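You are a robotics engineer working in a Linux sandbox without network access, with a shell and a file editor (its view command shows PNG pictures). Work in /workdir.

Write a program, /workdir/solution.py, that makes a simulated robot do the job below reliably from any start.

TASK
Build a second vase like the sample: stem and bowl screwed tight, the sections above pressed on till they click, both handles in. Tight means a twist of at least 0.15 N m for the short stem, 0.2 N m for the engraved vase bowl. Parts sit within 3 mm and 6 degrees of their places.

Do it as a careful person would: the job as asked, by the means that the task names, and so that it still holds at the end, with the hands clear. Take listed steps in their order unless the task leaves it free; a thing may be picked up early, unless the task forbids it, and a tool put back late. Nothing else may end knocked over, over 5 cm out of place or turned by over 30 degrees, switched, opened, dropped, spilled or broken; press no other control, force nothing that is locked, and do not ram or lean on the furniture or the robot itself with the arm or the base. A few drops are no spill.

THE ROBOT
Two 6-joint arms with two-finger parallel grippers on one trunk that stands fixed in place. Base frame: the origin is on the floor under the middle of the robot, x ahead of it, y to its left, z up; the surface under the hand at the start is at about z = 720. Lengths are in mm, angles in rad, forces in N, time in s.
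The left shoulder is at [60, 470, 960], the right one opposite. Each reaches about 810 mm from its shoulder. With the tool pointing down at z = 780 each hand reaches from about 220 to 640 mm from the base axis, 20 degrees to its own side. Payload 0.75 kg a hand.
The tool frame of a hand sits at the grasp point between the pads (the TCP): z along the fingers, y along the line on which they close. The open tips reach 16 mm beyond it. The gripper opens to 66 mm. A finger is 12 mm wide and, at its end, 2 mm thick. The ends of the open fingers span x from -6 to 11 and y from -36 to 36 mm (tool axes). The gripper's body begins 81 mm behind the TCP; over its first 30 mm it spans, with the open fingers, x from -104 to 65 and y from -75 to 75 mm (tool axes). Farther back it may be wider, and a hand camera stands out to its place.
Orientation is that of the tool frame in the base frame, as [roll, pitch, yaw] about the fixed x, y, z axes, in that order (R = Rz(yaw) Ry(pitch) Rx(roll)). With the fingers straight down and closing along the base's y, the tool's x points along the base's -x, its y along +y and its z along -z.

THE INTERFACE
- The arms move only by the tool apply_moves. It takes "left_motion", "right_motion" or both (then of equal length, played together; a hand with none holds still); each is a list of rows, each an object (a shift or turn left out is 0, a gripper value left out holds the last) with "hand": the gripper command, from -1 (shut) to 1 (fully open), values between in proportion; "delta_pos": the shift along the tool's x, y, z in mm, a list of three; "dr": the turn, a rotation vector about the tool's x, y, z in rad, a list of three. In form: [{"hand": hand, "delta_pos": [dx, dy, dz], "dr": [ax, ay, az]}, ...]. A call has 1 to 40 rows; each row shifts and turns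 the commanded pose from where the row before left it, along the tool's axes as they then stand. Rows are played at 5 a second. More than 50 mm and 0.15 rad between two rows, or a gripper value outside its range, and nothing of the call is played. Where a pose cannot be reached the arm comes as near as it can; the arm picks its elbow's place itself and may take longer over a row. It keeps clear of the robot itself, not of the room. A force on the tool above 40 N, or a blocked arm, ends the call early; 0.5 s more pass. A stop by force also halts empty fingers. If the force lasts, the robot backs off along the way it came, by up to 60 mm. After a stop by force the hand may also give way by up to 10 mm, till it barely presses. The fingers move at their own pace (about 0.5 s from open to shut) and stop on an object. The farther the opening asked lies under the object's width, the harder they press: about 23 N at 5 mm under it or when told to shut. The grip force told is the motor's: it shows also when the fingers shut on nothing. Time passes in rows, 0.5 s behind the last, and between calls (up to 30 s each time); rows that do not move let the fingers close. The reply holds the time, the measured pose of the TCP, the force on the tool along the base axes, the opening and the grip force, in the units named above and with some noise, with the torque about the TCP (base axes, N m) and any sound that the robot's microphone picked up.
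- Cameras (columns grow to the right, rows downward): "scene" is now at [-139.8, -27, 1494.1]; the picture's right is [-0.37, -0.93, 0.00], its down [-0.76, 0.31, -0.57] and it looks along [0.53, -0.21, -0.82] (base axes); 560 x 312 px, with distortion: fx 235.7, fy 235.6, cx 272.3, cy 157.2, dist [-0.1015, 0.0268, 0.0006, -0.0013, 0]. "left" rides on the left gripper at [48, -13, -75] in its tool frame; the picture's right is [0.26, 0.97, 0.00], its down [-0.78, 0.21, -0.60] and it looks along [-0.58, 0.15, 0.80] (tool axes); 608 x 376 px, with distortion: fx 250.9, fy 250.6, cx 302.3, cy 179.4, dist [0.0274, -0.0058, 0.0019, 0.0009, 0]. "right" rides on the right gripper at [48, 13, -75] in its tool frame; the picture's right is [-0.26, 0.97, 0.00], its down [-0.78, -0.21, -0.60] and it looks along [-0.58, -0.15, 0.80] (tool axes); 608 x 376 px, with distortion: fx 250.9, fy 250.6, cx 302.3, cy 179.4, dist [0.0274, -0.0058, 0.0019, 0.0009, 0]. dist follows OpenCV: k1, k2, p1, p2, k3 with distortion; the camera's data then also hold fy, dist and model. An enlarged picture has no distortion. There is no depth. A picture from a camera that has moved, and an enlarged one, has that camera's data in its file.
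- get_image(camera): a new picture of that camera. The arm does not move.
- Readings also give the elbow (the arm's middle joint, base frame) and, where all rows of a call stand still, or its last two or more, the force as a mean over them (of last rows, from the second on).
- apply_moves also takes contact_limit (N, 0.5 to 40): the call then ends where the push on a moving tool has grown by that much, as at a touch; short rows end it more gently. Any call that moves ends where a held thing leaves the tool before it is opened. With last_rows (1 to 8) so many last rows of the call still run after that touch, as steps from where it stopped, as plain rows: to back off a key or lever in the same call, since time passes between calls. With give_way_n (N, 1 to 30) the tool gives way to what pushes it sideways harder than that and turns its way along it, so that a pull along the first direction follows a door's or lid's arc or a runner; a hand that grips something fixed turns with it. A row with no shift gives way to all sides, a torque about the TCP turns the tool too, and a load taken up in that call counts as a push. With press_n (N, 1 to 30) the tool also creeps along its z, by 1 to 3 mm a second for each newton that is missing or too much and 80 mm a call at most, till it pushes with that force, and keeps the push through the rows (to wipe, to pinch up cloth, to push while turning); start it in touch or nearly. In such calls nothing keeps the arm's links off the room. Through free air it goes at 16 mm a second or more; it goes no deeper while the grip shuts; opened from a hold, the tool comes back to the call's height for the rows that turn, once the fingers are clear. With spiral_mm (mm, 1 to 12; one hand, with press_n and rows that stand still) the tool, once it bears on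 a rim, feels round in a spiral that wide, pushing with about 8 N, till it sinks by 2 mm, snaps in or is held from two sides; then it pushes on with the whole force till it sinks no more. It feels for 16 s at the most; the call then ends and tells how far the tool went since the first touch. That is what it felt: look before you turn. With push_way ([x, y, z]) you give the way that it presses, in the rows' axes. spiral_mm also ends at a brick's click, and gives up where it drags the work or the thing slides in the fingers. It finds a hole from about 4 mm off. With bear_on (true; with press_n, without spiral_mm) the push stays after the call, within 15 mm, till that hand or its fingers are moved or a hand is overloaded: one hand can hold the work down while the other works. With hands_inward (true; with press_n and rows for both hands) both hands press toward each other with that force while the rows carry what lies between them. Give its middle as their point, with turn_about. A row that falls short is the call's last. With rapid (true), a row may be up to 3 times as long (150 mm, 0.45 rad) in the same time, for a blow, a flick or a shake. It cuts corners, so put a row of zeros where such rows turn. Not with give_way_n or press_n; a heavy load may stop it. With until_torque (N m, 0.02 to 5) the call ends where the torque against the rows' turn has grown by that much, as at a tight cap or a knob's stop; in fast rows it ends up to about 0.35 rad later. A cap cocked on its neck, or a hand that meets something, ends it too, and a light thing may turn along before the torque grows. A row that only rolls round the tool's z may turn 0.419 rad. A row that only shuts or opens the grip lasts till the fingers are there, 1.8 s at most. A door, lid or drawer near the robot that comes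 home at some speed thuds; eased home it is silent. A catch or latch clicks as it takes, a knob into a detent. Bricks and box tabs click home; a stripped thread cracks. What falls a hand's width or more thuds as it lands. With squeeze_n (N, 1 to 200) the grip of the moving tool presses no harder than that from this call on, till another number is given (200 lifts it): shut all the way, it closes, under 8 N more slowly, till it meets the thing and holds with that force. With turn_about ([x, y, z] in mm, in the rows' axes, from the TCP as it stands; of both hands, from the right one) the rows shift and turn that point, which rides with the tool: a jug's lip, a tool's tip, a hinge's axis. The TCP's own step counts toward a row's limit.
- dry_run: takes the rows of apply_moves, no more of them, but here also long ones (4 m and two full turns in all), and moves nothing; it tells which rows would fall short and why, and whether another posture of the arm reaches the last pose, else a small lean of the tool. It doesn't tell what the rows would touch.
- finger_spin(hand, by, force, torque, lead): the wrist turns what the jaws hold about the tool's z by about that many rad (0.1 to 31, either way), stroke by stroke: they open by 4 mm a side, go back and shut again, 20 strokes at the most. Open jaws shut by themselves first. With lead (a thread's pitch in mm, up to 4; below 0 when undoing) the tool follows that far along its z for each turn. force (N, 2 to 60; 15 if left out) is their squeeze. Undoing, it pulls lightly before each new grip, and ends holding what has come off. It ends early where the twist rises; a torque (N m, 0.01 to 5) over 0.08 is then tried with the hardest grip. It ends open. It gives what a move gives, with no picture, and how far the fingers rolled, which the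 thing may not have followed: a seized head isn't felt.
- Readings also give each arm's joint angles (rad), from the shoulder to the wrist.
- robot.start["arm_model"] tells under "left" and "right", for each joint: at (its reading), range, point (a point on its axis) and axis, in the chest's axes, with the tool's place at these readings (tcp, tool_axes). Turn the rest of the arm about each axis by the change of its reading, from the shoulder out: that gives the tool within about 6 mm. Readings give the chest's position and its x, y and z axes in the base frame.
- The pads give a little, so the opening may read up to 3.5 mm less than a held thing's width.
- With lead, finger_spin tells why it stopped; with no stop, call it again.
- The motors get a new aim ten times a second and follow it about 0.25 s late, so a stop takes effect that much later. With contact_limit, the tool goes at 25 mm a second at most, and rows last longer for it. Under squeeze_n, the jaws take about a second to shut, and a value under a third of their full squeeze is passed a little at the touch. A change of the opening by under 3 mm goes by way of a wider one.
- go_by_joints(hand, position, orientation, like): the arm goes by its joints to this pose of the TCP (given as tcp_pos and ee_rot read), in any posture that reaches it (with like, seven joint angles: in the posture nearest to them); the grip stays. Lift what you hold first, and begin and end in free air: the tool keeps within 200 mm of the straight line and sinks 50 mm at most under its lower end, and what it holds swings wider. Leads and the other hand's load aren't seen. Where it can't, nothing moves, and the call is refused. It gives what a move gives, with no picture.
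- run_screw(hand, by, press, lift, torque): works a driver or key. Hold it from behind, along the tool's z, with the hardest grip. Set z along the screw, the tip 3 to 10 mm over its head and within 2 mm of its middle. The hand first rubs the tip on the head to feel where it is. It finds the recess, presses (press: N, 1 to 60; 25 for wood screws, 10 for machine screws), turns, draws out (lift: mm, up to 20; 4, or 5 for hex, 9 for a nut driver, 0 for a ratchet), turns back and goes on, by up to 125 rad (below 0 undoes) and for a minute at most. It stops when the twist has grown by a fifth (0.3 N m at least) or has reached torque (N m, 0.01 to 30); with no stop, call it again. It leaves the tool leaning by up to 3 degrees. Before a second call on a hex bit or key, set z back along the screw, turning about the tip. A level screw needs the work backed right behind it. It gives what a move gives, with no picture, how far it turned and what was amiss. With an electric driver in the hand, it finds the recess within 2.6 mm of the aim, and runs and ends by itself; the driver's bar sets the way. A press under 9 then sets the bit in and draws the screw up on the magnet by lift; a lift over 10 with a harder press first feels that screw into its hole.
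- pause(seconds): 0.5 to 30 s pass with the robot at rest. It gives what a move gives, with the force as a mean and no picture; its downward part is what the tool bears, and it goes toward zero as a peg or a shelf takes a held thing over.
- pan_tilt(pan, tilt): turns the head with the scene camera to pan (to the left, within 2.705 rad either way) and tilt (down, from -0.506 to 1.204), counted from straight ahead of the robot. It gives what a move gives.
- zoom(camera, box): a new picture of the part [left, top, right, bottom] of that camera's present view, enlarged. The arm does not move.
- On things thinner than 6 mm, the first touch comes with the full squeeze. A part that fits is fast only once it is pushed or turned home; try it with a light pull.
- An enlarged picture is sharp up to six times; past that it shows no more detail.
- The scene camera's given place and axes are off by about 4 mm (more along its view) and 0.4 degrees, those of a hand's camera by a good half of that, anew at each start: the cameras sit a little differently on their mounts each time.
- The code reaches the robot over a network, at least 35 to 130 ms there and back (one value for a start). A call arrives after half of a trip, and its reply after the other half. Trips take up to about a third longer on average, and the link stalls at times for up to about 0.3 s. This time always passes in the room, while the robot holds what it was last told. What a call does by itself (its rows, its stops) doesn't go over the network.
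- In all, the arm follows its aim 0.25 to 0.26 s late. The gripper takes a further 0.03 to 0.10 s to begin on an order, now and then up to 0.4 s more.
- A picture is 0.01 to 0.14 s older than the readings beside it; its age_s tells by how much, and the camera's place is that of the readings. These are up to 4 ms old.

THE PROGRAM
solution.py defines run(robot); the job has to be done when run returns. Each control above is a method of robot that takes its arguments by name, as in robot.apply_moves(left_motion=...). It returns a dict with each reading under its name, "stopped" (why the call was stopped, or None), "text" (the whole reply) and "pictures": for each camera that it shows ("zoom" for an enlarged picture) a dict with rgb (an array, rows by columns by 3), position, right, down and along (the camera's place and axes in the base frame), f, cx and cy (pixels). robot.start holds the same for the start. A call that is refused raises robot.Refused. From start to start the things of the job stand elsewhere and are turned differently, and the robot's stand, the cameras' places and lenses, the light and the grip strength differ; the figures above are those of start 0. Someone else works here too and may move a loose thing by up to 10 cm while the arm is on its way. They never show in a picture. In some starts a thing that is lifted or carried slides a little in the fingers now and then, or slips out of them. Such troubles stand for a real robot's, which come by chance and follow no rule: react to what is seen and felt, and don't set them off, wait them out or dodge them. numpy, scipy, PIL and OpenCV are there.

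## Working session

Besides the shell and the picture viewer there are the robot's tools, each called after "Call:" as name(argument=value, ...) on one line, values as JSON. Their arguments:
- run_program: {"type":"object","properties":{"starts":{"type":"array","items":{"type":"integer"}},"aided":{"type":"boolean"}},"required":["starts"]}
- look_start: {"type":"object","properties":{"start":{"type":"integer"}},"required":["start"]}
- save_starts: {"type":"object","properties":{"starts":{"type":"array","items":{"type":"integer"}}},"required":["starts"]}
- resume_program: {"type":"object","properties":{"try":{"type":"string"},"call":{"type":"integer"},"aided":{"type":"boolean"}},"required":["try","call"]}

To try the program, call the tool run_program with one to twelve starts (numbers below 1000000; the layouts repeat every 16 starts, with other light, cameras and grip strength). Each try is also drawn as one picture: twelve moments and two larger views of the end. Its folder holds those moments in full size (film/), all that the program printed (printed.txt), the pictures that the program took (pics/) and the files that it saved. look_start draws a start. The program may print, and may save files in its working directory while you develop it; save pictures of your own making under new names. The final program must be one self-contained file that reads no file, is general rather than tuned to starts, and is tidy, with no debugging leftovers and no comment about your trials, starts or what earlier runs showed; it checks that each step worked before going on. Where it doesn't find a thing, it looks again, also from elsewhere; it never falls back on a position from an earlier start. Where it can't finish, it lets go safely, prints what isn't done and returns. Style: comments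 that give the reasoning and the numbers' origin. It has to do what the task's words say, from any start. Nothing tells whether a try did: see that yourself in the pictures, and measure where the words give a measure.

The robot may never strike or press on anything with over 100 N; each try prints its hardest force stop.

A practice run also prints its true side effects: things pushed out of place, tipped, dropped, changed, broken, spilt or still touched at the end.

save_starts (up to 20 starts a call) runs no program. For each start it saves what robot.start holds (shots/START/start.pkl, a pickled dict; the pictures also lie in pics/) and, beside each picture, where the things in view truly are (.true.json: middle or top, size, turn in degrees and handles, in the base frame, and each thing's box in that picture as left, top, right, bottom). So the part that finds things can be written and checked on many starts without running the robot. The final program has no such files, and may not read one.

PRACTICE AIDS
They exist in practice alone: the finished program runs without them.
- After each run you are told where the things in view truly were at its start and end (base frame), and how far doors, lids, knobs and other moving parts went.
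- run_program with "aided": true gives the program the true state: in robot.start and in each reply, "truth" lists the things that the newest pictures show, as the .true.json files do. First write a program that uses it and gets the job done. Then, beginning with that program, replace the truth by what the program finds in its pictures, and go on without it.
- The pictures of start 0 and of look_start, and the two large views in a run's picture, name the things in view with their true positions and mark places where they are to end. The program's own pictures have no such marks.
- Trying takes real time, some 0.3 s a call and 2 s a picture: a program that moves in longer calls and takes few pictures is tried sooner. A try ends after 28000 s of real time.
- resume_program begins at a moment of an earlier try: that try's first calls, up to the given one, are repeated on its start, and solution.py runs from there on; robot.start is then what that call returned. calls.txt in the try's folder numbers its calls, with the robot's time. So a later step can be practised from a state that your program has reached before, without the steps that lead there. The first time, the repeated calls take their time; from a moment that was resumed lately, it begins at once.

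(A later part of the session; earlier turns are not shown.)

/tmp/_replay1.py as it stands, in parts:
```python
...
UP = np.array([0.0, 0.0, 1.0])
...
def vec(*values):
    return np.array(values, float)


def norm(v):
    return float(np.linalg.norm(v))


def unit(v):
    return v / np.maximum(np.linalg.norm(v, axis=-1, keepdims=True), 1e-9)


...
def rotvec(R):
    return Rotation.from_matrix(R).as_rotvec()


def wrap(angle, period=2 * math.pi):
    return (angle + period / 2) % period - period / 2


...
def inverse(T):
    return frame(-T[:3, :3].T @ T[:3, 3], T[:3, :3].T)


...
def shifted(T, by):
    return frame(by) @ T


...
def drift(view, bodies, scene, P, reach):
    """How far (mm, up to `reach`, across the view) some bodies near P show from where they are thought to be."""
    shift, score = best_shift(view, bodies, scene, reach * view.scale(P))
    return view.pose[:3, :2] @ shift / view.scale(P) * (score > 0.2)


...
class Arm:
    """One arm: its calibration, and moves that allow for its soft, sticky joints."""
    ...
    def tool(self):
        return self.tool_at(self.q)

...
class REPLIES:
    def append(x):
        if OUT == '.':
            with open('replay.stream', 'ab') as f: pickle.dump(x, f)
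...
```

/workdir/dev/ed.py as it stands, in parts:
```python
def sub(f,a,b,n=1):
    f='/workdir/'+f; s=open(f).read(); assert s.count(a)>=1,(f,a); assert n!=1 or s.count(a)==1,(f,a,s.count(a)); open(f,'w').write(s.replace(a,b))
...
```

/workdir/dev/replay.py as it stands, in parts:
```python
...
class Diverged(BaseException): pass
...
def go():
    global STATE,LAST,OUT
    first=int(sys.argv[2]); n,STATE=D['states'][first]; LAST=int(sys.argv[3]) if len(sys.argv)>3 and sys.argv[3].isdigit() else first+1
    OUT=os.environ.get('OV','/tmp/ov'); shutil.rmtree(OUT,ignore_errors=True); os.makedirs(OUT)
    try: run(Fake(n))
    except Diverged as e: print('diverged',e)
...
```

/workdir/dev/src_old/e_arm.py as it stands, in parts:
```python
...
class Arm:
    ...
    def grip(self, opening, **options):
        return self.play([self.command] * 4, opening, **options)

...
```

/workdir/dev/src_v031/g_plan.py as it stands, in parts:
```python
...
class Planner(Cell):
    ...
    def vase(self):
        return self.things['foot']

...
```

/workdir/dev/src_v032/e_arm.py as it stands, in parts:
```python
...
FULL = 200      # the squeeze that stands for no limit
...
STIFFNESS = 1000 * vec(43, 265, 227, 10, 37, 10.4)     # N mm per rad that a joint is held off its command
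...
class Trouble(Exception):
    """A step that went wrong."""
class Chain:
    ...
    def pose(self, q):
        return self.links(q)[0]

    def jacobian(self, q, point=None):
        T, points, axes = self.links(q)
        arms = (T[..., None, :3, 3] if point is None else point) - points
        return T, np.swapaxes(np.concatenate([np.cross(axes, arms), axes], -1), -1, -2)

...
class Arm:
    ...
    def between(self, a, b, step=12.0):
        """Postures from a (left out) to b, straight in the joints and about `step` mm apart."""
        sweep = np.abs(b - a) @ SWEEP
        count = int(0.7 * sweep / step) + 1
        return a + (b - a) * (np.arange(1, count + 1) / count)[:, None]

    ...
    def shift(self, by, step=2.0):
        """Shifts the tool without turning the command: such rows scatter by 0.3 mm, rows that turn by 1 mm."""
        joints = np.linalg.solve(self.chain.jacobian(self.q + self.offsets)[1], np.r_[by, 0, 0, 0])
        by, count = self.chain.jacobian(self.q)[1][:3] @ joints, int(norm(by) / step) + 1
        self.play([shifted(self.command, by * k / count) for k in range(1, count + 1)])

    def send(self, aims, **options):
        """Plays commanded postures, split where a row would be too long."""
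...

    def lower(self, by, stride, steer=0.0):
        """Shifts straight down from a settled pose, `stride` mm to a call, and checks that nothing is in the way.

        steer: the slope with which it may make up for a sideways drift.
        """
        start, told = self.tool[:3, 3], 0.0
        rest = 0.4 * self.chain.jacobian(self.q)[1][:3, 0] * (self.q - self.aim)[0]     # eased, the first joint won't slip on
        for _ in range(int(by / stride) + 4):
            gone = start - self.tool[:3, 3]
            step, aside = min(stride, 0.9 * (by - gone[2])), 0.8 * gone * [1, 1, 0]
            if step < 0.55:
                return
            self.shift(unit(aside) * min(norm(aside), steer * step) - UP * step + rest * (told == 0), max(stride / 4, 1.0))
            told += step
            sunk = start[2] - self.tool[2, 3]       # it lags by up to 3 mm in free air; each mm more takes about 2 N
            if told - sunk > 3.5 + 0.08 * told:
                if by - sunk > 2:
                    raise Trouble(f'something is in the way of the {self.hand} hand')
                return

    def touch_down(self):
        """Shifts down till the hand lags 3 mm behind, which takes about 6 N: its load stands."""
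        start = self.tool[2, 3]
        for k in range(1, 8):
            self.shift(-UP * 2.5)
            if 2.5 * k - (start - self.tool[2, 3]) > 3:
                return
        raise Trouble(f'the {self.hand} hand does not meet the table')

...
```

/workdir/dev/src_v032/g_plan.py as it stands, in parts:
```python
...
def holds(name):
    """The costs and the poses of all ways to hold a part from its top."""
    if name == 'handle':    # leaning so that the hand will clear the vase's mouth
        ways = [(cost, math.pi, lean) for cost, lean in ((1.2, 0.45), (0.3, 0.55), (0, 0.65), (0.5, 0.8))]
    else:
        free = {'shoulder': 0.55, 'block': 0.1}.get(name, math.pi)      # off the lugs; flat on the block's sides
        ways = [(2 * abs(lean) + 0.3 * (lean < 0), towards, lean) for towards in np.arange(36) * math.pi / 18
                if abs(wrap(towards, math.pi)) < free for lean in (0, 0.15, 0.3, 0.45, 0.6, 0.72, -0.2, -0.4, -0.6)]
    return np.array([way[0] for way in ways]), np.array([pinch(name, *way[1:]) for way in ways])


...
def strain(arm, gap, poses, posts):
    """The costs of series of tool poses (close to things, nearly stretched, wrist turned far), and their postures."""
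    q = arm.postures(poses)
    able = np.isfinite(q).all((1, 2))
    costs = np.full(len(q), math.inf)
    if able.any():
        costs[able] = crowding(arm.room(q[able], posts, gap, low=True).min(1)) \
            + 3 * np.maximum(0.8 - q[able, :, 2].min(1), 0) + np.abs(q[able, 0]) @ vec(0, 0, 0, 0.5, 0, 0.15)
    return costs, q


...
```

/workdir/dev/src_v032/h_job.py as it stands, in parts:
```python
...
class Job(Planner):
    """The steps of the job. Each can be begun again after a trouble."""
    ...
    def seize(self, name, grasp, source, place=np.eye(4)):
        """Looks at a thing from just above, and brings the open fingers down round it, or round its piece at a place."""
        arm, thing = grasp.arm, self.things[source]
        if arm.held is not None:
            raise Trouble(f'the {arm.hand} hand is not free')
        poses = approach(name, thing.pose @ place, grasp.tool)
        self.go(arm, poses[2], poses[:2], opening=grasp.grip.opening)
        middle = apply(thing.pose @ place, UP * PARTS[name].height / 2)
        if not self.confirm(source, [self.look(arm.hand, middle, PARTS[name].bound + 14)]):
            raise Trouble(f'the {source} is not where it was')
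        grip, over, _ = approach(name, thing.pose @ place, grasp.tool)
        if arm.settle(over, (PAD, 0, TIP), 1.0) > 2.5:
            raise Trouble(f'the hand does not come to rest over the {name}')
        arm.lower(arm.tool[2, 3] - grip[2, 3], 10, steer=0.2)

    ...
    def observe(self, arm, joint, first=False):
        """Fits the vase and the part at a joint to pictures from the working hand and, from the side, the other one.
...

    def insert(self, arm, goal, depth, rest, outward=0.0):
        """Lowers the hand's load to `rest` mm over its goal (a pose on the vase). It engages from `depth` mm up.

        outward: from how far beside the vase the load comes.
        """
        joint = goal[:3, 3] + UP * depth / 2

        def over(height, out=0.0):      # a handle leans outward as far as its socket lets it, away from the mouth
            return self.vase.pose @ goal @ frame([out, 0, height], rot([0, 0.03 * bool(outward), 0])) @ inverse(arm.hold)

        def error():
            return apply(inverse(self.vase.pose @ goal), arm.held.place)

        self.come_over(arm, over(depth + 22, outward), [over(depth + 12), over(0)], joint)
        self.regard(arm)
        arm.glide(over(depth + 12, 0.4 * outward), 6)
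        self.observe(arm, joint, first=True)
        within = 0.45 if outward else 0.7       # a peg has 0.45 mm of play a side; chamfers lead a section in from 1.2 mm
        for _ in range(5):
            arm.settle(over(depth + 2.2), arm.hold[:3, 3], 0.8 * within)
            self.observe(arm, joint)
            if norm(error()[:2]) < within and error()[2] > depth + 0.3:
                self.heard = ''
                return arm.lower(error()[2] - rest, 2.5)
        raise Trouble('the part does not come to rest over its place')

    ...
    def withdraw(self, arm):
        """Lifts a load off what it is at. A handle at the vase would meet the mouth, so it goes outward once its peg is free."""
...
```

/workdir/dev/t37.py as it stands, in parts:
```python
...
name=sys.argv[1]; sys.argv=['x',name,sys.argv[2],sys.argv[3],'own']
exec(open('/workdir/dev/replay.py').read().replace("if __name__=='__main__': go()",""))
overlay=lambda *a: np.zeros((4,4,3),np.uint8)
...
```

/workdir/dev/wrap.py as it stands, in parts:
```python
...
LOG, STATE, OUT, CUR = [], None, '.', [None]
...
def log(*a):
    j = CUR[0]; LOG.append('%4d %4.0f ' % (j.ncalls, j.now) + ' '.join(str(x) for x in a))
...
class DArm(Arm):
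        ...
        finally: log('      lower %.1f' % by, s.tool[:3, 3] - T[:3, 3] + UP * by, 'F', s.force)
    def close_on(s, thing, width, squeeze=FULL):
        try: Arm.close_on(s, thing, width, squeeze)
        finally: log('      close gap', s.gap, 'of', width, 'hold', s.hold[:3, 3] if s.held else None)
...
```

```bash
cd /workdir; awk '$1>=500 && $1<=600' runs/032_start33/log.txt | cut -c1-170; echo; awk '$1>=465 && $1<=510' runs/032_start38/log.txt | cut -c1-170; echo;  awk '$1>=35 && $1<=75' runs/032_start8/log.txt | cut -c1-170; cat dev/replay.py
```

```text
 501 1012     observe first vase 609:0.86 top 563:0.85 fing 0.39 part 691:0.83 slid [ 0.1  0.  -0.3] vase [ 2.2 -3.3 -0.9] cam [0.2 1.3 3.1] rel [-0.98  4.07] z 147.5 til
 504 1018       settle 3 calls [-0.38  0.15 -1.93] [-0.   0.3 -0.1] elbow 1.41
 506 1018     observe  vase 450:0.89 top 398:0.88 fing 0.35 part 714:0.84 slid [ 0.1  0.  -0. ] vase [-0.2 -0.3  0.1] cam [-0.   1.1  3.1] rel [0.49 0.21] z 138.1 tilt 0.
 510 1024       lower 8.6 [-0.35  0.12 -0.39] F [0.  0.2 0.1]
 511 1025       press 6 [-0.38  0.31 -0.18] F [-0.6 -0.7 -0.2]
 512 1026 # apply_moves heard: snap
 512 1026       press 9 [ 0.17 -0.18 -0.97] F [ 1.9 -2.8 -0.1]
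 513 1027       press 12 [ 0.01  0.07 -0.01] F [0.  0.1 4.8]
 515 1027     observe  vase 259:0.88 top 209:0.88 fing 0.49 part 614:0.83 slid [-0.1 -0.   0.2] vase [-0.3  0.2  0.2] cam [0.6 1.8 2.9] rel [0.31 0.23] z 127.5 tilt 0.3
 518 1034 STEP 9 put on the collar real 1435
 518 1034   take collar left lean 0.15 cost 0.3
 520 1040    confirm collar True match 0.90 moved [-2.2  0.   1.1] err [4.  1.7]
 529 1057       settle 9 calls [-2.53 -0.69 -7.95] [0.5 0.6 0.1] elbow 0.94
 529 1057  TROUBLE the hand does not come to rest over the collar seize < seize < take < fetch < add < logged
 529 1057  RECOVER
 539 1078    confirm sample True match 0.62 moved [-0.3 -0.1 -0.1] err [ 5.3 -0.9]
 539 1078    confirm block True match 0.70 moved [-0.2 -0.1  0. ] err [3.6 0.1]
 539 1078    confirm sign True match 1.05 moved [-0.2 -0.1  0. ] err [ 2.9 -0.1]
 539 1078    confirm neck True match 0.91 moved [2.2 0.6 0. ] err [6.3 2.5]
 539 1078    confirm collar True match 0.92 moved [ 2.3  0.1 -1.3] err [6.3 1.9]
 539 1078    confirm knop True match 0.83 moved [-0.6 -0.3 -0. ] err [2.7 0.1]
 539 1078    confirm foot True match 0.71 moved [-0.2  0.3 -2.6] err [4.1 1.3]
 539 1078    confirm mouth True match 0.59 moved [-0.4  0.2  0.1] err [5.1 0.4]
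 539 1078   take collar left lean 0.15 cost 0.3
 542 1090    confirm collar True match 0.89 moved [-2.3 -0.2  1.7] err [4.  1.7]
 545 1095       settle 3 calls [-0.39 -0.17 -1.57] [ 0.1  0.1 -0.2] elbow 0.93
 547 1098       lower 23.6 [ 2.32 -2.06  8.9 ] F [ 0.5 -0.6  0.7]
 547 1098  TROUBLE something is in the way of the left hand lower < lower < seize < seize < take < fetch
 547 1098  RECOVER
 555 1109    confirm sample True match 0.63 moved [-0.  0.  0.] err [ 5.3 -0.8]
 555 1109    confirm block True match 0.71 moved [-0.  0.  0.] err [3.6 0.1]
 555 1109    confirm sign True match 1.05 moved [ 0. -0. -0.] err [ 2.9 -0.1]
 555 1109    confirm neck True match 0.91 moved [-0. -0.  0.] err [6.3 2.5]
 555 1109    confirm collar True match 0.91 moved [ 2.3  0.2 -1.7] err [6.3 1.8]
 555 1109    confirm knop True match 0.83 moved [-0.1  0.   0. ] err [2.6 0.1]
 555 1109    confirm foot True match 0.71 moved [-0.2 -0.   0.2] err [4.  1.2]
 555 1109    confirm mouth True match 0.57 moved [ 0.6  0.1 -0.3] err [5.6 0.4]
 555 1109   take collar left lean 0.15 cost 0.6
 558 1121    confirm collar True match 0.87 moved [-2.4 -0.3  1.4] err [3.9 1.5]
 567 1137       settle 9 calls [-0.5  -0.12 -0.53] [0.4 0.1 0.1] elbow 0.92
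 569 1140       lower 22.6 [ 1.91 -2.08  8.43] F [ 0.1 -0.6  1.8]
 569 1140  TROUBLE something is in the way of the left hand lower < lower < seize < seize < take < fetch
 569 1140  RECOVER
 578 1152    confirm sample True match 0.62 moved [ 0.1 -0.1 -0.1] err [ 5.4 -0.9]
 578 1152    confirm block True match 0.71 moved [ 0.1 -0.  -0.1] err [3.7 0.1]
 578 1152    confirm sign True match 1.05 moved [-0.  0.  0.] err [ 2.9 -0.1]
 578 1152    confirm neck True match 0.89 moved [-0. -0.  0.] err [6.3 2.5]
 578 1152    confirm collar True match 0.90 moved [ 2.4  0.4 -1.4] err [6.3 1.8]
 578 1152    confirm knop True match 0.83 moved [-0. -0. -0.] err [2.6 0.1]
 578 1152    confirm foot True match 0.72 moved [ 0.2  0.  -0.2] err [4.1 1.2]
 578 1152    confirm mouth True match 0.55 moved [-0.3 -0.1  0.1] err [5.3 0.3]
 578 1152   take collar left lean 0.15 cost 0.5
 581 1165    confirm collar True match 0.89 moved [-2.2 -0.1  1.3] err [4.1 1.7]
 584 1170       settle 3 calls [ 0.01 -0.66 -0.98] [-0.2 -0.  -0.1] elbow 0.92
 588 1175       lower 23.0 [ 1.25 -1.65  1.52] F [ 1.3 -0.1  1.9]
 589 1177       close gap 30.9 of 30.7 hold [ 6.57  0.2  20.25]
 590 1178       skim 69 load height 12 max 204 end 201
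 593 1197    watch right True moved far 239 slope 0.12
 594 1197       regard 0.94 [ 0.27  0.36 -0.42] [-0.4 -0.   0.1]
 597 1199     observe first vase 515:0.87 top 440:0.87 fing 0.51 part 345:0.93 slid [-0.1 -0.   0.1] vase [1.1 0.4 2. ] cam [-0.9  0.8  4.5] rel [-3.47  1.27] z 188.3 til

 465  966       press 6 [-0.07 -0.04 -0.18] F [ 0.6 -1.5 -0.4]
 466  967       press 9 [-0.07 -0.33 -0.61] F [ 1.2 -0.1  2.9]
 467  968 # apply_moves heard: snap
 467  968       press 12 [ 0.55  0.37 -1.04] F [0.9 0.2 5. ]
 468  970       press 15 [-0.13  0.06 -0.09] F [ 0.6 -0.7 11. ]
 470  970     observe  vase 261:0.94 top 199:0.95 fing 0.49 part 617:0.80 slid [ 0.1 -0.1  0.1] vase [-0.2  0.3 -0.2] cam [-1.7  0.1  1.4] rel [-0.01 -0.16] z 128.2 tilt 
 473  975 STEP 9 put on the collar real 1400
 473  975   take collar left lean 0.15 cost 0.3
 477  991    confirm collar True match 0.90 moved [0.5 0.1 0.1] err [-2.1  1.3]
 482 1000       settle 5 calls [-0.09  0.19 -1.37] [ 0.3  0.1 -0.1] elbow 1.04
 484 1004       lower 23.4 [ 0.78 -2.64  8.96] F [ 0.5 -1.8  1.5]
 484 1004  TROUBLE something is in the way of the left hand lower < lower < seize < seize < take < fetch
 484 1004  RECOVER
 493 1017    confirm sample True match 0.49 moved [-0.1 -0.  -0. ] err [-2.5  1.2]
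 493 1017    confirm block True match 0.71 moved [-0. -0. -0.] err [-2.8  1.4]
 493 1017    confirm sign True match 1.04 moved [ 0. -0. -0.] err [-4.1  1.9]
 493 1017    confirm neck True match 0.82 moved [ 0.1  0.  -0. ] err [-2.8  1.6]
 493 1017    confirm collar True match 0.71 moved [-0.5 -0.1 -0.1] err [-2.6  1.1]
 493 1017    confirm foot True match 0.66 moved [ 1.1  1.2 -3.7] err [-1.9  2.6]
 493 1017    confirm mouth True match 0.60 moved [ 0.5 -0.  -0.8] err [-3.   2.1]
 493 1017   take collar left lean 0.15 cost 0.3
 496 1029    confirm collar True match 0.88 moved [0.7 0.2 0.1] err [-1.9  1.3]
 499 1034       settle 3 calls [-0.75 -0.54 -1.94] [-0.1 -0.2 -0.2] elbow 1.03
 503 1040       lower 24.0 [-0.08 -1.25  0.57] F [ 0.4 -1.3  0.2]
 504 1041       close gap 30.7 of 30.7 hold [ 6.03  0.04 19.62]
 505 1043       skim 80 load height 13 max 200 end 197
 509 1065    watch right True moved far 238 slope 0.13
 510 1065       regard 0.95 [ 0.1   0.49 -0.49] [-0.2 -0.1  0.1]

  36  105    learn right 5 offs [-1.5 -0.6 -0.   0.2  1.5  3. ] base [-10.1  10.4   0.1] res [0.8 0.6 1.5 1.2 0.5]
  38  110    learn right 6 offs [-1.7 -0.5  0.3  0.3  1.3  2.7] base [-10.8  12.1   1.7] res [0.5 0.9 1.7 1.1 0.9 2.1]
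  40  122    learn left 6 offs [ 0.2 -0.3  0.5  1.6 -0.5 -5.3] base [8.7 3.  5.9] res [3.8 0.6 0.4 1.6 2.6 1.6]
  40  122    learn right 6 offs [-1.4 -0.2  0.2  0.2  1.2  2.9] base [-5.5  3.7  4.3] res [1.1 0.8 1.2 0.7 0.8 1.8]
  40  122    errors sample [-2.4 -6.1] block [-0.7 -4.5] sign [-1.1 -6.7] collar [ 6.2 -2.4] band [ 3.5 -2. ] stem [ 1.1 -3.2] foot [ 2.7 -5.1] neck [ 7.  -2.9] bowl [ 6.
  40  122 STEP 1 prepare the site real 263
  40  122    site [352.93 102.33 720.  ] from [489.75  82.91 722.8 ]
  40  122   take foot left lean -0.00 cost 0.1
  43  141    confirm foot True match 0.94 moved [0.5 2.6 3.3] err [ 3.3 -2.5]
  50  157       settle 7 calls [ 1.28 -1.65  1.34] [-0.3 -0.6 -0.2] elbow 0.80
  52  160       lower 20.7 [ 1.04 -1.21  6.85] F [ 1.4 -1.5  1. ]
  52  160  TROUBLE something is in the way of the left hand lower < lower < seize < seize < take < move
  52  160  RECOVER
  61  172    confirm sample True match 0.67 moved [ 1.2 -1.  -1.7] err [-1.3 -7. ]
  61  172    confirm block True match 0.73 moved [ 0.5 -0.3 -1.1] err [-0.2 -4.9]
  61  172    confirm sign True match 1.04 moved [ 0.3 -0.2 -0.4] err [-0.8 -6.9]
  61  172    confirm collar True match 0.90 moved [ 0.6  0.4 -0.4] err [ 6.8 -2. ]
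  61  172    confirm band True match 0.87 moved [ 0.9  0.2 -1.5] err [ 4.4 -1.7]
  61  172    confirm stem True match 0.87 moved [ 1.8 -0.4 -0.1] err [ 2.9 -3.6]
  61  172    confirm foot True match 0.86 moved [ 0.2 -2.5 -4.6] err [ 3.5 -5. ]
  61  172    confirm neck True match 0.79 moved [ 1.   0.9 -0.4] err [ 8. -2.]
  61  172    confirm bowl True match 0.77 moved [ 1.1  0.5 -1.3] err [ 7.5 -3.5]
  61  172    confirm shoulder True match 0.79 moved [ 1.2  0.4 -1. ] err [ 6.8 -1.1]
  61  172    confirm knop True match 0.71 moved [ 0.9 -0.1 -0.1] err [ 6.4 -2.9]
  61  172    confirm bead True match 0.66 moved [ 0.2  0.  -0.3] err [ 3.8 -4.9]
  61  172    confirm mouth True match 0.68 moved [-0.7 -0.7  1.2] err [8.3 0. ]
  61  172    site [354.72 102.11 720.  ] from [490.48  83.03 721.47]
  61  172   take foot left lean -0.00 cost 0.2
  64  189    confirm foot True match 0.94 moved [0.8 2.  4.5] err [ 4.3 -3. ]
  73  208       settle 9 calls [-0.63  0.51 -0.53] [ 0.   0.2 -0.2] elbow 0.81
# replay.py RUN FIRST [LAST] [own]: replays steps offline against the recorded replies; overlays go to /tmp/ov
import sys,glob,pickle,os,shutil
os.environ['OMP_NUM_THREADS']=os.environ['OPENBLAS_NUM_THREADS']='1'
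folder=glob.glob('/workdir/runs/%s'%(sys.argv[1].rstrip('/') if 'start' in sys.argv[1] else sys.argv[1]+'*'))[0]
src=open(folder+'/solution.py').read() if 'own' in sys.argv else ''.join(open(f).read() for f in sorted(glob.glob('/workdir/src/[a-z]_*.py'))+['/workdir/dev/wrap.py'])
open('/tmp/_replay%s.py' % os.environ.get('OV','')[-1:] + '','w').write(src); exec(compile(src,'/tmp/_replay%s.py' % os.environ.get('OV','')[-1:] + '','exec'))
D=pickle.load(open(folder+'/replay.pkl','rb'))
if 'replies' not in D:
    D['replies']=[]
    with open(folder+'/replay.stream','rb') as f:
        while f.peek(1): D['replies'].append(pickle.load(f))
class Diverged(BaseException): pass
class Fake:
    class Refused(Exception): pass
    def __init__(s,n): s.start=D['start']; s.queue=[r for r in D['replies'] if r[0]>n]
    def __getattr__(s,name):
        def f(**kw):
            if not s.queue or s.queue[0][1]!=name: raise Diverged(name,s.queue[0][:2] if s.queue else None)
            _,_,r=s.queue.pop(0)
            if isinstance(r,str): raise s.Refused(r)
            return {**r,'pictures':{k:{**p,'rgb':cv2.imdecode(p['rgb'],1)} for k,p in r['pictures'].items()}}
        return f
def go():
    global STATE,LAST,OUT
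    first=int(sys.argv[2]); n,STATE=D['states'][first]; LAST=int(sys.argv[3]) if len(sys.argv)>3 and sys.argv[3].isdigit() else first+1
    OUT=os.environ.get('OV','/tmp/ov'); shutil.rmtree(OUT,ignore_errors=True); os.makedirs(OUT)
    try: run(Fake(n))
    except Diverged as e: print('diverged',e)
if __name__=='__main__': go()
```

```bash
cd /workdir; cat > dev/t38.py <<'E'
# t38.py RUN STEP FROM TO HAND: per call the joints, aims and tool
import sys,io,contextlib
name,step,a,b,hand=sys.argv[1:6]; a,b=int(a),int(b); sys.argv=['x',name,step,str(int(step)+1),'own']
exec(open('/workdir/dev/replay.py').read().replace("if __name__=='__main__': go()",""))
overlay=lambda *a: np.zeros((4,4,3),np.uint8)
out=[]; _play=Arm.play; last={}
def play(s,*x,**k):
    q,aim,T,C=s.q.copy(),s.aim.copy(),s.tool[:3,3],s.command[:3,3].copy()
    try: _play(s,*x,**k)
    finally:
        n=s.cell.ncalls
        if s.hand==hand and a<=n<=b:
            out.append('%d %-7s told %s went %s | daim %s dq %s | q-aim %s'%(n,sys._getframe(2).f_code.co_name,(s.command[:3,3]-C).round(1),(s.tool[:3,3]-T).round(1),(1000*(s.aim-aim)).round(0)[:5],(1000*(s.q-q)).round(0)[:5],(1000*(s.q-s.aim)).round(0)[:5]))
            last['q']=s.q; last['f']=s.friction
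        if n>b: raise Diverged()
Arm.play=play
with contextlib.redirect_stdout(io.StringIO()): go()
print('\n'.join(out)); print(last['q'],(1000*last['f'].T).round(1))
E
export OMP_NUM_THREADS=1 OPENBLAS_NUM_THREADS=1; (OV=/tmp/ov1 python3 dev/t38.py 032_start33 9 520 589 left > /tmp/a.txt &  OV=/tmp/ov2 python3 dev/t38.py 032_start38 9 477 504 left > /tmp/b.txt; wait); cat /tmp/a.txt /tmp/b.txt | tr -s ' '
```

```text
521 follow told [ -0.3 -6.4 -27.5] went [ 3.1 -1.1 -29.2] | daim [ 11. 63. -28. -6. -30.] dq [ -1. 64. -25. -0. -37.] | q-aim [-5. 3. 31. 3. -5.]
522 creep told [-0. -1.9 -1.6] went [ 1.2 -1.8 -0.6] | daim [ 3. 8. -10. -0. 2.] dq [ 1. 9. -15. 0. 4.] | q-aim [-7. 4. 25. 3. -3.]
523 follow told [-0.1 2.1 5.1] went [0.6 1. 1.2] | daim [ -3. -17. 15. 0. -1.] dq [-1. -6. 8. -2. -6.] | q-aim [-5. 15. 18. 1. -8.]
524 creep told [-1. -1.4 -1.9] went [-1. -1.6 -0.3] | daim [ 3. 3. 1. -0. -4.] dq [ 3. 1. 0. 0. -1.] | q-aim [-5. 13. 17. 1. -5.]
525 follow told [-0.4 1.4 6.8] went [-1.6 3.1 4.9] | daim [ -3. -18. 11. 5. 5.] dq [ -4. -18. 18. 3. 5.] | q-aim [-6. 12. 24. -1. -5.]
526 creep told [ 0.4 -2.3 -4.4] went [ 0.9 -1.7 -1.2] | daim [ 3. 15. -14. -0. -1.] dq [ 1. 10. -17. 0. 7.] | q-aim [-7. 8. 21. -0. 3.]
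527 creep told [-0.1 -1.4 -3.7] went [ 1.2 -1.1 -3.8] | daim [ 2. 10. -6. -0. -3.] dq [ 0. 14. -16. 0. 2.] | q-aim [-9. 13. 12. 0. 8.]
528 follow told [0.3 4.1 9. ] went [0.5 2.4 9.7] | daim [ -5. -26. 20. -4. 5.] dq [ -3. -25. 16. -1. 5.] | q-aim [-7. 14. 8. 3. 8.]
529 creep told [-1. -2. -7.] went [ 0.5 -2.8 -4.7] | daim [ 4. 13. -1. -0. -12.] dq [ 3. 9. -1. 0. -18.] | q-aim [-8. 10. 8. 3. 3.]
530 follow told [-1.4 12.3 68.5] went [-6.1 5.9 54.4] | daim [ -16. -148. 51. 1. 79.] dq [ -2. -118. 41. -2. 81.] | q-aim [ 7. 40. -3. 0. 4.]
531 follow told [-268.3 365.4 237.6] went [-257.1 372.2 260.5] | daim [ -747. -1392. 1024. -14. 421.] dq [ -750. -1426. 1033. -14. 414.] | q-aim [ 4. 6. 6. 1. -2.]
541 follow told [ 267.6 -376.9 -284.6] went [ 257.2 -378.2 -295.5] | daim [ 763. 1497. -1066. 19. -465.] dq [ 760. 1502. -1056. 17. -457.] | q-aim [-1. 9. 20. -1. 5.]
543 follow told [ 4. 1. -21.2] went [ 5.5 3.4 -20.3] | daim [ -3. 47. -20. -6. -25.] dq [-10. 42. -11. -1. -34.] | q-aim [-7. 3. 28. 4. -4.]
544 creep told [-0.5 -2.4 -3.2] went [-1. -2.3 -4. ] | daim [ 4. 10. -8. -1. -2.] dq [ 4. 10. -6. 0. -3.] | q-aim [-7. 4. 30. 4. -5.]
545 creep told [-0.1 -1.7 -0.3] went [ 0.3 -2. -0.3] | daim [ 3. 5. -9. -0. 4.] dq [ 3. 6. -11. -2. 4.] | q-aim [-6. 5. 28. 3. -5.]
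546 lower told [ 1. 1.2 -10. ] went [ 1.2 -1.4 -7.5] | daim [ -3. 17. 0. 0. -18.] dq [ 1. 17. -7. 0. -16.] | q-aim [-3. 4. 20. 2. -3.]
547 lower told [ -0.9 1.1 -10.1] went [ 1.1 -0.7 -7.2] | daim [ -1. 12. 12. 0. -24.] dq [ -0. 12. 2. -0. -23.] | q-aim [-3. 5. 10. 2. -2.]
548 follow told [-1.7 9.2 68.9] went [-6.7 6.4 51.6] | daim [ -11. -158. 72. -0. 62.] dq [ -2. -128. 73. -2. 56.] | q-aim [ 7. 35. 11. 0. -8.]
549 follow told [-268.2 368.9 261.3] went [-256.1 374.7 285.6] | daim [ -752. -1426. 1012. -12. 468.] dq [ -756. -1456. 1006. -12. 476.] | q-aim [ 3. 4. 5. 1. -0.]
557 follow told [ 265.5 -376.3 -288.7] went [ 255.5 -376.9 -302.4] | daim [ 783. 1503. -1070. -47. -454.] dq [ 777. 1506. -1048. -45. -460.] | q-aim [-4. 7. 27. 2. -7.]
559 follow told [ 6. -0.7 -16.9] went [ 6.7 1.6 -15.2] | daim [ -5. 43. -25. -0. -27.] dq [ -9. 39. -24. -0. -23.] | q-aim [-7. 4. 28. 2. -3.]
560 creep told [-1. -2. -3.7] went [-0.6 -3. -4.3] | daim [ 4. 8. -3. -1. -5.] dq [ 5. 14. -14. -0. 0.] | q-aim [-7. 11. 17. 2. 2.]
561 follow told [-0.1 2.3 5.3] went [-0.6 0.9 6.4] | daim [ -3. -14. 10. 1. 6.] dq [ -1. -14. 5. 1. 12.] | q-aim [-4. 11. 12. 3. 8.]
562 creep told [-0.3 -0.9 -4.8] went [ 0.5 -0.7 -4.1] | daim [ 2. 9. -1. -0. -8.] dq [ 1. 8. -1. -1. -10.] | q-aim [-5. 10. 12. 2. 6.]
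563 follow told [-1.7 1.4 7.8] went [-2.5 1.1 7.1] | daim [ -1. -21. 14. 5. 9.] dq [ -1. -26. 27. 5. -2.] | q-aim [-4. 5. 24. 3. -6.]
564 creep told [ 0.7 -1.1 -6.5] went [ 1.1 -1. -6.6] | daim [ 1. 16. -9. -0. -7.] dq [ 0. 17. -12. 0. -7.] | q-aim [-5. 6. 22. 3. -5.]
565 creep told [ 0. -0.4 -2.9] went [-0.1 0. -2.2] | daim [ 1. 6. -2. -0. -4.] dq [ 0. 4. -0. -0. -3.] | q-aim [-5. 4. 24. 3. -5.]
566 creep told [ 0. -0.8 -1.3] went [-0.6 0.1 -3. ] | daim [ 1. 4. -4. -0. -0.] dq [ 0. 6. -1. -0. -1.] | q-aim [-6. 5. 27. 3. -6.]
567 creep told [ 0.5 -0.8 1.2] went [ 1.2 -0.9 0.5] | daim [ 1. 2. -9. 0. 7.] dq [ 0. 4. -11. -0. 5.] | q-aim [-6. 8. 25. 3. -8.]
568 lower told [ 1. 1.1 -10. ] went [ 1.5 -1.7 -6.9] | daim [ -3. 17. 0. -0. -18.] dq [ 1. 16. -7. 0. -17.] | q-aim [-3. 6. 18. 3. -7.]
569 lower told [ -1.2 1.4 -10. ] went [ 0.4 -0.4 -7.2] | daim [ -1. 10. 16. -1. -26.] dq [ -0. 10. 7. -0. -24.] | q-aim [-3. 6. 9. 3. -6.]
570 follow told [-7.9 -0.4 68.9] went [-7.5 4.4 52.2] | daim [ 7. -157. 71. 7. 60.] dq [ 2. -123. 59. 2. 70.] | q-aim [-8. 41. -3. -1. 4.]
572 follow told [-262.6 375.7 260.9] went [-256.1 375.6 284. ] | daim [ -783. -1430. 1017. 41. 466.] dq [ -776. -1465. 1027. 43. 461.] | q-aim [-0. 6. 7. 1. -2.]
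580 follow told [ 267. -376.3 -285. ] went [ 257.8 -377.5 -295.8] | daim [ 763. 1497. -1066. 12. -466.] dq [ 760. 1503. -1060. 11. -456.] | q-aim [-3. 11. 13. 0. 9.]
582 follow told [ 2.6 1.6 -21.9] went [ 3.7 3.3 -22.2] | daim [ -3. 45. -13. -6. -26.] dq [ -6. 42. -6. -7. -36.] | q-aim [-7. 8. 20. -1. -2.]
583 creep told [-0.1 -2.3 -2.5] went [-0.4 -2.1 -2.6] | daim [ 3. 10. -11. -0. 1.] dq [ 3. 10. -11. 0. 2.] | q-aim [-7. 8. 21. -0. -1.]
584 creep told [ 0.1 -1.7 -0.5] went [ 0.1 -1.5 -1. ] | daim [ 2. 6. -11. -0. 5.] dq [ 2. 7. -11. -0. 4.] | q-aim [-7. 9. 21. 0. -1.]
585 lower told [ 1. 1.3 -10. ] went [ 1. -1.2 -7. ] | daim [ -3. 17. 1. 0. -18.] dq [ 1. 15. -5. -0. -16.] | q-aim [-4. 7. 15. -1. 1.]
586 lower told [ -0.8 0.9 -10. ] went [ 0.3 -0.5 -9.3] | daim [ -0. 12. 11. 0. -23.] dq [ 0. 17. -0. 0. -21.] | q-aim [-3. 11. 5. -1. 3.]
587 lower told [-0.8 0.9 -6.1] went [-0.1 -0.3 -4.6] | daim [ -0. 6. 10. 0. -16.] dq [ 0. 5. 7. 0. -17.] | q-aim [-2. 10. 2. -1. 2.]
588 lower told [-0.2 0.3 -1.9] went [-0.1 0.3 -0.6] | daim [-0. 2. 3. 0. -5.] dq [-0. 1. 0. -0. -0.] | q-aim [-2. 9. -1. -1. 6.]
589 close_on told [0. 0. 0.] went [-0.2 -0.2 -0.9] | daim [ 0. 0. -0. -0. 0.] dq [ 0. 2. 0. 0. -2.] | q-aim [-2. 11. -1. -1. 5.]
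[ 0.63 1.05 0.93 0.01 1.06 -0.02] [[-1. 22.9 7.8 1.2 -0.2 -0.3]
 [ 5.5 13.2 8.8 2. 1.8 5. ]]
478 follow told [ 5.5 -3.3 -24.2] went [ 5.2 -2.3 -24.3] | daim [ -5. 62. -35. -4. -24.] dq [ -7. 61. -33. 2. -26.] | q-aim [-6. 17. 25. 3. -1.]
479 creep told [-1.1 -1.4 -2.6] went [-0.1 -1.9 -2.7] | daim [ 3. 8. -6. -1. -2.] dq [ 2. 10. -10. -0. -2.] | q-aim [-7. 19. 21. 4. -1.]
480 follow told [0.9 2.2 5.2] went [0.9 2.9 4. ] | daim [ -3. -15. 12. -1. 3.] dq [ -2. -15. 16. -7. -0.] | q-aim [-6. 19. 25. -2. -4.]
481 creep told [-1.5 -2. -3.3] went [-1.3 -2.3 -2.4] | daim [ 4. 10. -8. -1. -2.] dq [ 4. 10. -11. -0. 0.] | q-aim [-6. 19. 23. -2. -2.]
482 creep told [-0.8 -0.7 -2. ] went [-1.4 -1.5 -2.3] | daim [ 2. 4. -2. -0. -3.] dq [ 4. 7. -5. -2. -2.] | q-aim [-4. 21. 20. -3. -1.]
483 lower told [ 0.9 0.4 -10. ] went [ 0.4 -0.7 -7.3] | daim [ -2. 17. 2. 0. -19.] dq [ -0. 14. -1. -0. -17.] | q-aim [-2. 17. 17. -3. -0.]
484 lower told [ -0.3 0.6 -10. ] went [ 0.4 -1.9 -7.2] | daim [ -0. 15. 6. -0. -21.] dq [ 1. 13. 0. -0. -24.] | q-aim [-2. 15. 12. -3. -4.]
485 follow told [-4.5 5.2 69.5] went [-3.8 7.6 52.4] | daim [ 3. -157. 65. 0. 63.] dq [ 0. -125. 59. -0. 66.] | q-aim [-4. 48. 6. -4. -1.]
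487 follow told [-37.5 558.1 259.5] went [-39.5 543.2 289.5] | daim [-1260. -1378. 902. 18. 537.] dq [-1230. -1417. 896. 4. 547.] | q-aim [ 26. 8. 1. -18. 9.]
495 follow told [ 39. -556.8 -286.7] went [ 40.8 -541.3 -304.2] | daim [1254. 1441. -933. -6. -533.] dq [1223. 1456. -921. 10. -533.] | q-aim [-5. 23. 12. -1. 8.]
497 follow told [ 5.2 -2.8 -20.8] went [ 4.9 -0.4 -21.9] | daim [ -3. 51. -26. -9. -28.] dq [ -4. 45. -11. -10. -38.] | q-aim [-7. 18. 27. -2. -2.]
498 creep told [-1.6 -3.5 -1.6] went [-1.3 -3.9 -1.8] | daim [ 5. 13. -19. -1. 7.] dq [ 5. 15. -25. -0. 10.] | q-aim [-7. 20. 21. -1. 1.]
499 creep told [-1.4 -2. 0.4] went [-1. -1.9 0.9] | daim [ 4. 4. -10. -1. 6.] dq [ 3. 3. -10. -0. 7.] | q-aim [-8. 20. 21. -0. 2.]
500 lower told [ 1.7 0.8 -10. ] went [-0.2 -0.7 -9.3] | daim [ -3. 17. 2. 1. -19.] dq [ 1. 19. -5. 0. -14.] | q-aim [-4. 22. 14. -1. 7.]
501 lower told [ 0.2 0.5 -10. ] went [ 0.5 -1.6 -7. ] | daim [ -1. 16. 3. 0. -19.] dq [ 0. 13. 0. 0. -23.] | q-aim [-3. 18. 11. -1. 3.]
502 lower told [-0.1 1.3 -7. ] went [-0.4 1.1 -7. ] | daim [ -1. 8. 10. 0. -18.] dq [ -0. 7. 12. -0. -22.] | q-aim [-2. 18. 13. -1. -1.]
503 lower told [ 0. 0.2 -0.7] went [-0.1 -0.1 -0.2] | daim [-0. 1. 1. 0. -2.] dq [ 0. -0. 1. -0. -2.] | q-aim [-2. 16. 14. -1. -1.]
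504 close_on told [0. 0. 0.] went [-0.1 -0.3 -0.6] | daim [ 0. 0. -0. -0. 0.] dq [ 0. 0. 2. 0. -4.] | q-aim [-1. 17. 15. -1. -6.]
[ 1.11 1. 1.04 -0. 0.93 0.06] [[ 5.9 31.5 10.6 -7.1 2.7 9.3]
 [ 7.1 12.4 7.4 3. 1.5 6.7]]
```

```bash
cd /workdir/dev; python3 - <<'E'
from ed import *
between('src/e_arm.py', "    def lower(self, by, stride, steer=0.0):", "    def touch_down(self):", '''    def lower(self, by, stride, steer=0.0, lag=3.5):
        """Shifts straight down from a settled pose, `stride` mm to a call, and checks that nothing is in the way.

        steer: the slope with which it may make up for a sideways drift.
        lag: how far it may fall behind. Friction makes up to 3 mm, twice that where the elbow turns back; each mm more takes 2 N.
        """
        start, told = self.tool[:3, 3], 0.0
        # Eased, the first joint won't slip on. Under a leaning tool the wrist would answer that with a swerve.
        rest = 0.4 * self.chain.jacobian(self.q)[1][:3, 0] * (self.q - self.aim)[0] * (self.tool[2, 2] < -0.95)
        rubs = [0.3, 0.6, 1.0, 1.5] * (self.held is not None)
        for _ in range(int(by / stride) + 6):
            gone = start - self.tool[:3, 3]
            step, aside = min(stride, 0.9 * (by - gone[2])), 0.8 * gone * [1, 1, 0]
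            if step < 0.55:
                return
            self.shift(unit(aside) * min(norm(aside), steer * step) - UP * step + rest * (told == 0), max(stride / 4, 1.0))
            told += step
            while 0.92 * told - (sunk := start[2] - self.tool[2, 3]) > lag:
                if by - sunk < 2:
                    return
                if not rubs:
                    raise Trouble(f'something is in the way of the {self.hand} hand')
                self.stir(rubs.pop(0))

    def stir(self, force):
        """Pushes a load that is caught on the rim of its hole to all sides in turn, with so many N, while it bears down.

        The first joint pushes sideways, the wrist's pitch to and fro. The other joints keep up the downward push of about 4 N.
        """
        J = self.chain.jacobian(self.q + self.offsets, self.held.place - self.base)[1]
        sag, play = self.friction.T
        middle = np.where(vec(1, 0, 0, 0, 1, 0), self.q - sag - 4 * J[2] / STIFFNESS, self.aim)
        reach = play + force * np.hypot(*J[:2]) / STIFFNESS
        self.send([middle + reach * vec(math.sin(angle), 0, 0, 0, math.cos(angle), 0) for angle in np.arange(11) * math.pi / 5]
                  + [middle] * 2)

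''')
sub('src/h_job.py', "arm.lower(arm.tool[2, 3] - grip[2, 3], 10, steer=0.2)", "arm.lower(arm.tool[2, 3] - grip[2, 3], 10, steer=0.25, lag=6.5)")
sub('src/h_job.py', """        within = 0.45 if outward else 0.7 """, """        goal = shifted(goal, self.bias(arm) @ self.vase.pose[:3, :3])
        within = 0.45 if outward else 0.7 """)
sub('src/h_job.py', """    def insert(self, arm, goal, depth, rest, outward=0.0):""", '''    def bias(self, arm):
        """How far beside a hole to aim. A leaning hand that is held up gives way toward its fingertips, so it aims short."""
        return (min(self.whim, 0.35) * self.random.normal(size=3) - 0.6 * arm.tool[:3, 2]) * [1, 1, 0]

    def insert(self, arm, goal, depth, rest, outward=0.0):''')
sub('src/g_plan.py', "((1.2, 0.45), (0.3, 0.55), (0, 0.65), (0.5, 0.8))", "((1.0, 0.45), (0, 0.55), (0.15, 0.65), (0.7, 0.8))")
sub('src/g_plan.py', """            + 3 * np.maximum(0.8 - q[able, :, 2].min(1), 0) + np.abs""", """            + 3 * np.maximum([0.8, 0.6] - q[able][..., [2, 4]].min(1), 0).sum(1) + np.abs""")
sub('src/g_plan.py', "(close to things, nearly stretched, wrist turned far)", "(close to things, elbow or wrist nearly straight, wrist turned far)")
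sub('dev/wrap.py', "    def close_on(s, thing, width, squeeze=FULL):", """    def stir(s, force):
        z = s.tool[:3, 3]; Arm.stir(s, force); log('      stir', force, s.tool[:3, 3] - z, 'F', s.force)
    def close_on(s, thing, width, squeeze=FULL):""")
E
cat > /workdir/dev/pegs.py <<'E'

# ---- practice only: puts the handle in again and again, off its place on purpose
_insert, _bias = Job.insert, Job.bias
def _again(s, arm, goal, depth, rest, outward=0.0):
    if not outward: return _insert(s, arm, goal, depth, rest, outward)
    offs = [(0, 0), (0, 0)] + [(m * math.cos(a), m * math.sin(a)) for m in (0.9, 1.5) for a in np.arange(4) * math.pi / 2] + [(0, 0)] * 2
    for k, off in enumerate(offs):
        s.off = (s.vase.pose @ goal)[:3, :2] @ off; n = len(LOG); result = 'ok'
        try: _insert(s, arm, goal, depth, rest, outward)
        except Trouble as t: result = str(t)[:20]
        try: s.observe(arm, goal[:3, 3])
        except Trouble: pass
        found = inverse(s.vase.pose @ goal) @ arm.held.pose
        print(s.ncalls, np.round(off, 1), result, 'stirs', sum('stir' in l for l in LOG[n:]), 'found', found[:3, 3].round(1), np.degrees(rotvec(found[:3, :3])).round(1))
        if k < len(offs) - 1: s.withdraw(arm)
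Job.insert = _again
Job.bias = lambda s, arm: _bias(s, arm) + getattr(s, 'off', 0)
E
cd /workdir; dev/resume.sh 032_start42 13 14; dev/build.sh dev/wrap.py dev/pegs.py dev/_state.py
```

```text
runs/032_start42 call 582
2705 solution.py
2722 solution.py
```

Call:
resume_program(try="032_start42", call=582, aided=true)

```text
start 42: the program ran to its end; ended at 1835 s after 522 calls; force stops 0; side effects: none; picture: runs/033_start42/film.png
truly, at the start (base frame, mm): vase foot middle [437.0, 90.0, 741.0], turned 53.0 degrees; black foot bead middle [239.0, 37.0, 725.0], turned 172.0 degrees; scroll handle middle [292.0, -97.0, 773.0], turned -82.0 degrees; scroll handle middle [237.0, -105.0, 773.0], turned -82.0 degrees; short stem middle [401.0, 187.0, 740.0], turned 153.0 degrees; engraved vase bowl middle [407.0, -30.0, 748.0], turned -25.0 degrees; copper band middle [282.0, 256.0, 731.0], turned 8.0 degrees; lugged shoulder middle [462.0, 316.0, 745.0], turned 24.0 degrees; copper collar middle [328.0, 141.0, 730.0], turned 117.0 degrees; black neck middle [253.0, 186.0, 741.0], turned -65.0 degrees; round knop middle [305.0, 52.0, 734.0], turned -128.0 degrees; fluted mouth middle [365.0, 432.0, 743.0], turned -55.0 degrees; sample vase middle [455.0, -165.0, 864.0], turned -90.0 degrees; handle block middle [264.0, -94.0, 732.0], turned 8.0 degrees; sample sign middle [375.0, -185.0, 733.0], turned -90.0 degrees; spanner middle [570.0, 250.0, 725.0], turned -85.0 degrees
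truly, at the end (base frame, mm): vase foot middle [393.0, 112.0, 741.0], turned -77.0 degrees; black foot bead middle [394.0, 112.0, 747.0], turned -57.0 degrees; scroll handle middle [374.0, 78.0, 905.0], turned -120.0 degrees; scroll handle middle [236.0, -106.0, 773.0], turned -81.0 degrees; short stem middle [393.0, 112.0, 772.0], turned 40.0 degrees; engraved vase bowl middle [393.0, 112.0, 810.0], turned -71.0 degrees; copper band middle [393.0, 112.0, 843.0], turned -44.0 degrees; lugged shoulder middle [393.0, 112.0, 873.0], turned 61.0 degrees; copper collar middle [393.0, 112.0, 902.0], turned 125.0 degrees; black neck middle [393.0, 112.0, 927.0], turned -148.0 degrees; round knop middle [393.0, 112.0, 956.0], turned -60.0 degrees; fluted mouth middle [393.0, 112.0, 986.0], turned -75.0 degrees; sample vase middle [455.0, -165.0, 864.0], turned -90.0 degrees; handle block middle [263.0, -94.0, 732.0], turned 9.0 degrees; sample sign middle [375.0, -185.0, 733.0], turned -90.0 degrees; spanner middle [570.0, 250.0, 725.0], turned -85.0 degrees
617 [0 0] ok stirs 0 found [-0.  -0.1 -0.1] [ 0.4  1.3 -0.7]
677 [0 0] ok stirs 0 found [-0.1 -0.1  0.7] [ 0.6  1.9 -0. ]
710 [0.9 0. ] ok stirs 0 found [-0.1 -0.2  0.9] [0.2 2.1 0.2]
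743 [0.  0.9] ok stirs 0 found [ 0.  -0.1 -0. ] [0.4 1.5 0.6]
819 [-0.9  0. ] ok stirs 1 found [-0.2  0.2  1.3] [0.2 3.4 0.9]
851 [-0.  -0.9] ok stirs 0 found [-0.1 -0.2  0.6] [0.6 2.  0.9]
904 [1.5 0. ] ok stirs 0 found [-0.2 -0.1  0.4] [0.4 2.5 0.7]
946 [0.  1.5] ok stirs 0 found [-0.   0.1  0.5] [0.3 1.8 0.3]
976 [-1.5  0. ] ok stirs 0 found [ 0.1 -0.1  0.2] [ 0.   0.2 -0.6]
1002 [-0.  -1.5] ok stirs 3 found [-0.3 -0.1  1.5] [-0.9  3.4  0.5]
1056 [0 0] ok stirs 0 found [-0.1 -0.1  0.1] [ 0.5  2.1 -0.1]
1099 [0 0] ok stirs 0 found [-0.2 -0.1  0.7] [ 0.3  1.9 -0.2]
stopped
1104 1835 END real 1014 cpu 70
```

```bash
cd /workdir; grep -E "stir|lower|settle|take" runs/033_start42/log.txt | cut -c1-130 | head -90
```

```text
 582 1068   take handle right lean 0.55 cost 1.0
 588 1082       settle 4 calls [ 0.52  0.71 -0.18] [ 0.2 -0.   0.3] elbow 2.08
 591 1086       lower 16.2 [0.03 0.04 0.16] F [0.7 0.5 0.7]
 606 1129       settle 3 calls [ 0.16  0.16 -2.03] [0.3 0.1 0.2] elbow 1.06
 615 1138       lower 15.5 [ 0.29  0.18 -0.25] F [-0.2  0.   2.6]
 638 1174       settle 14 calls [-0.03  0.14 -0.23] [-0.4  0.4  0.3] elbow 1.07
 661 1210       settle 21 calls [0.23 0.38 0.14] [-0.   0.1  0.1] elbow 1.06
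 668 1219       settle 5 calls [ 0.   -0.12  0.59] [0.  0.2 0.1] elbow 1.05
 675 1226       lower 13.3 [-0.27  0.07  0.54] F [1.3 1.4 1.1]
 690 1248       settle 6 calls [ 0.04 -0.22  0.58] [-0.2  0.2  0.2] elbow 1.05
 700 1262       settle 8 calls [-0.13 -0.32 -0.44] [-0.2  0.2  0.2] elbow 1.05
 708 1270       lower 14.3 [0.05 0.37 0.33] F [-0.9  0.6  0.6]
 723 1292       settle 6 calls [ 0.08 -0.24 -2.07] [-0.2  0.1  0.1] elbow 1.03
 729 1300       settle 4 calls [ 0.24  0.   -2.11] [ 0.1  0.3 -0.1] elbow 1.03
 732 1302       settle 1 calls [-0.25 -0.06 -1.34] [-0.1  0.4 -1. ] elbow 1.04
 741 1312       lower 15.5 [-0.17  0.8   0.01] F [0.6 0.1 1.1]
 769 1356       settle 19 calls [ 0.48 -0.71 -1.41] [-0.1  0.1 -0.1] elbow 1.04
 790 1389       settle 19 calls [0.3  0.87 0.69] [-0.  0. -0.] elbow 1.06
 802 1406       settle 10 calls [ 0.28 -0.17  0.53] [-0.  -0.1 -0.1] elbow 1.04
 810 1415       settle 6 calls [-0.18 -0.   -0.14] [-0.1  0.1  0.2] elbow 1.05
 817 1424       stir 0.3 [-1.28 -4.02 -9.69] F [-0.1  0.6  1.4]
 817 1424       lower 14.1 [-1.04 -2.21  0.37] F [-0.1  0.6  1.4]
 833 1448       settle 7 calls [-0.06  0.28 -1.13] [ 0.2  0.  -0. ] elbow 0.94
 841 1458       settle 6 calls [ 0.12  0.24 -1.52] [-0.   0.1 -0.1] elbow 0.96
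 849 1467       lower 15.5 [0.49 0.26 0.25] F [1.3 0.8 1.5]
 871 1499       settle 13 calls [ 0.27  0.16 -0.34] [ 0.  -0.1  0.2] elbow 0.96
 893 1534       settle 20 calls [ 0.2  -0.06 -1.07] [-0.   0.2  0.1] elbow 0.97
 902 1543       lower 15.2 [0.49 1.08 0.01] F [0.2 1.4 0.9]
 927 1583       settle 16 calls [-0.79  0.09 -3.11] [0.  0.1 0. ] elbow 0.92
 936 1597       settle 7 calls [ 0.01 -0.07 -1.5 ] [-0.   0.   0.1] elbow 0.94
 944 1605       lower 15.3 [-0.99  0.18 -0.04] F [1.  2.2 1.3]
 966 1638       settle 13 calls [ 0.03  0.05 -2.37] [-0.1  0.   0.2] elbow 0.91
 974 1646       lower 16.1 [-0.03  0.28  0.07] F [1.5 1.9 0.6]
 986 1662       settle 3 calls [-0.15  0.1  -1.65] [-0.  -0.2  0.1] elbow 0.96
 993 1672       stir 0.3 [-0.67 -2.52 -0.42] F [1.1 1.9 6.7]
 994 1675       stir 0.6 [ 0.8  -1.4  -0.34] F [-0.2  0.5  7. ]
 995 1678       stir 1.0 [-0.73 -3.17 -7.64] F [1.  1.7 3.8]
1000 1684       lower 15.5 [ 1.19 -2.96  0.1 ] F [0.7 0.5 9.1]
1024 1722       settle 15 calls [-0.31 -0.02 -1.86] [-0.1  0.1 -0.1] elbow 0.90
1045 1754       settle 19 calls [-0.04 -0.29 -1.96] [-0.2  0.3  0.2] elbow 0.91
1054 1764       lower 15.5 [ 0.05 -0.   -0.4 ] F [1.5 1.5 0.3]
1080 1805       settle 17 calls [0.29 1.1  1.8 ] [ 0.2 -0.1  0. ] elbow 0.90
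1089 1819       settle 7 calls [-0.06  0.04 -0.5 ] [-0.   0.1  0. ] elbow 0.90
1097 1827       lower 14.5 [-0.47  0.43  0.5 ] F [0.8 1.2 0.8]
```

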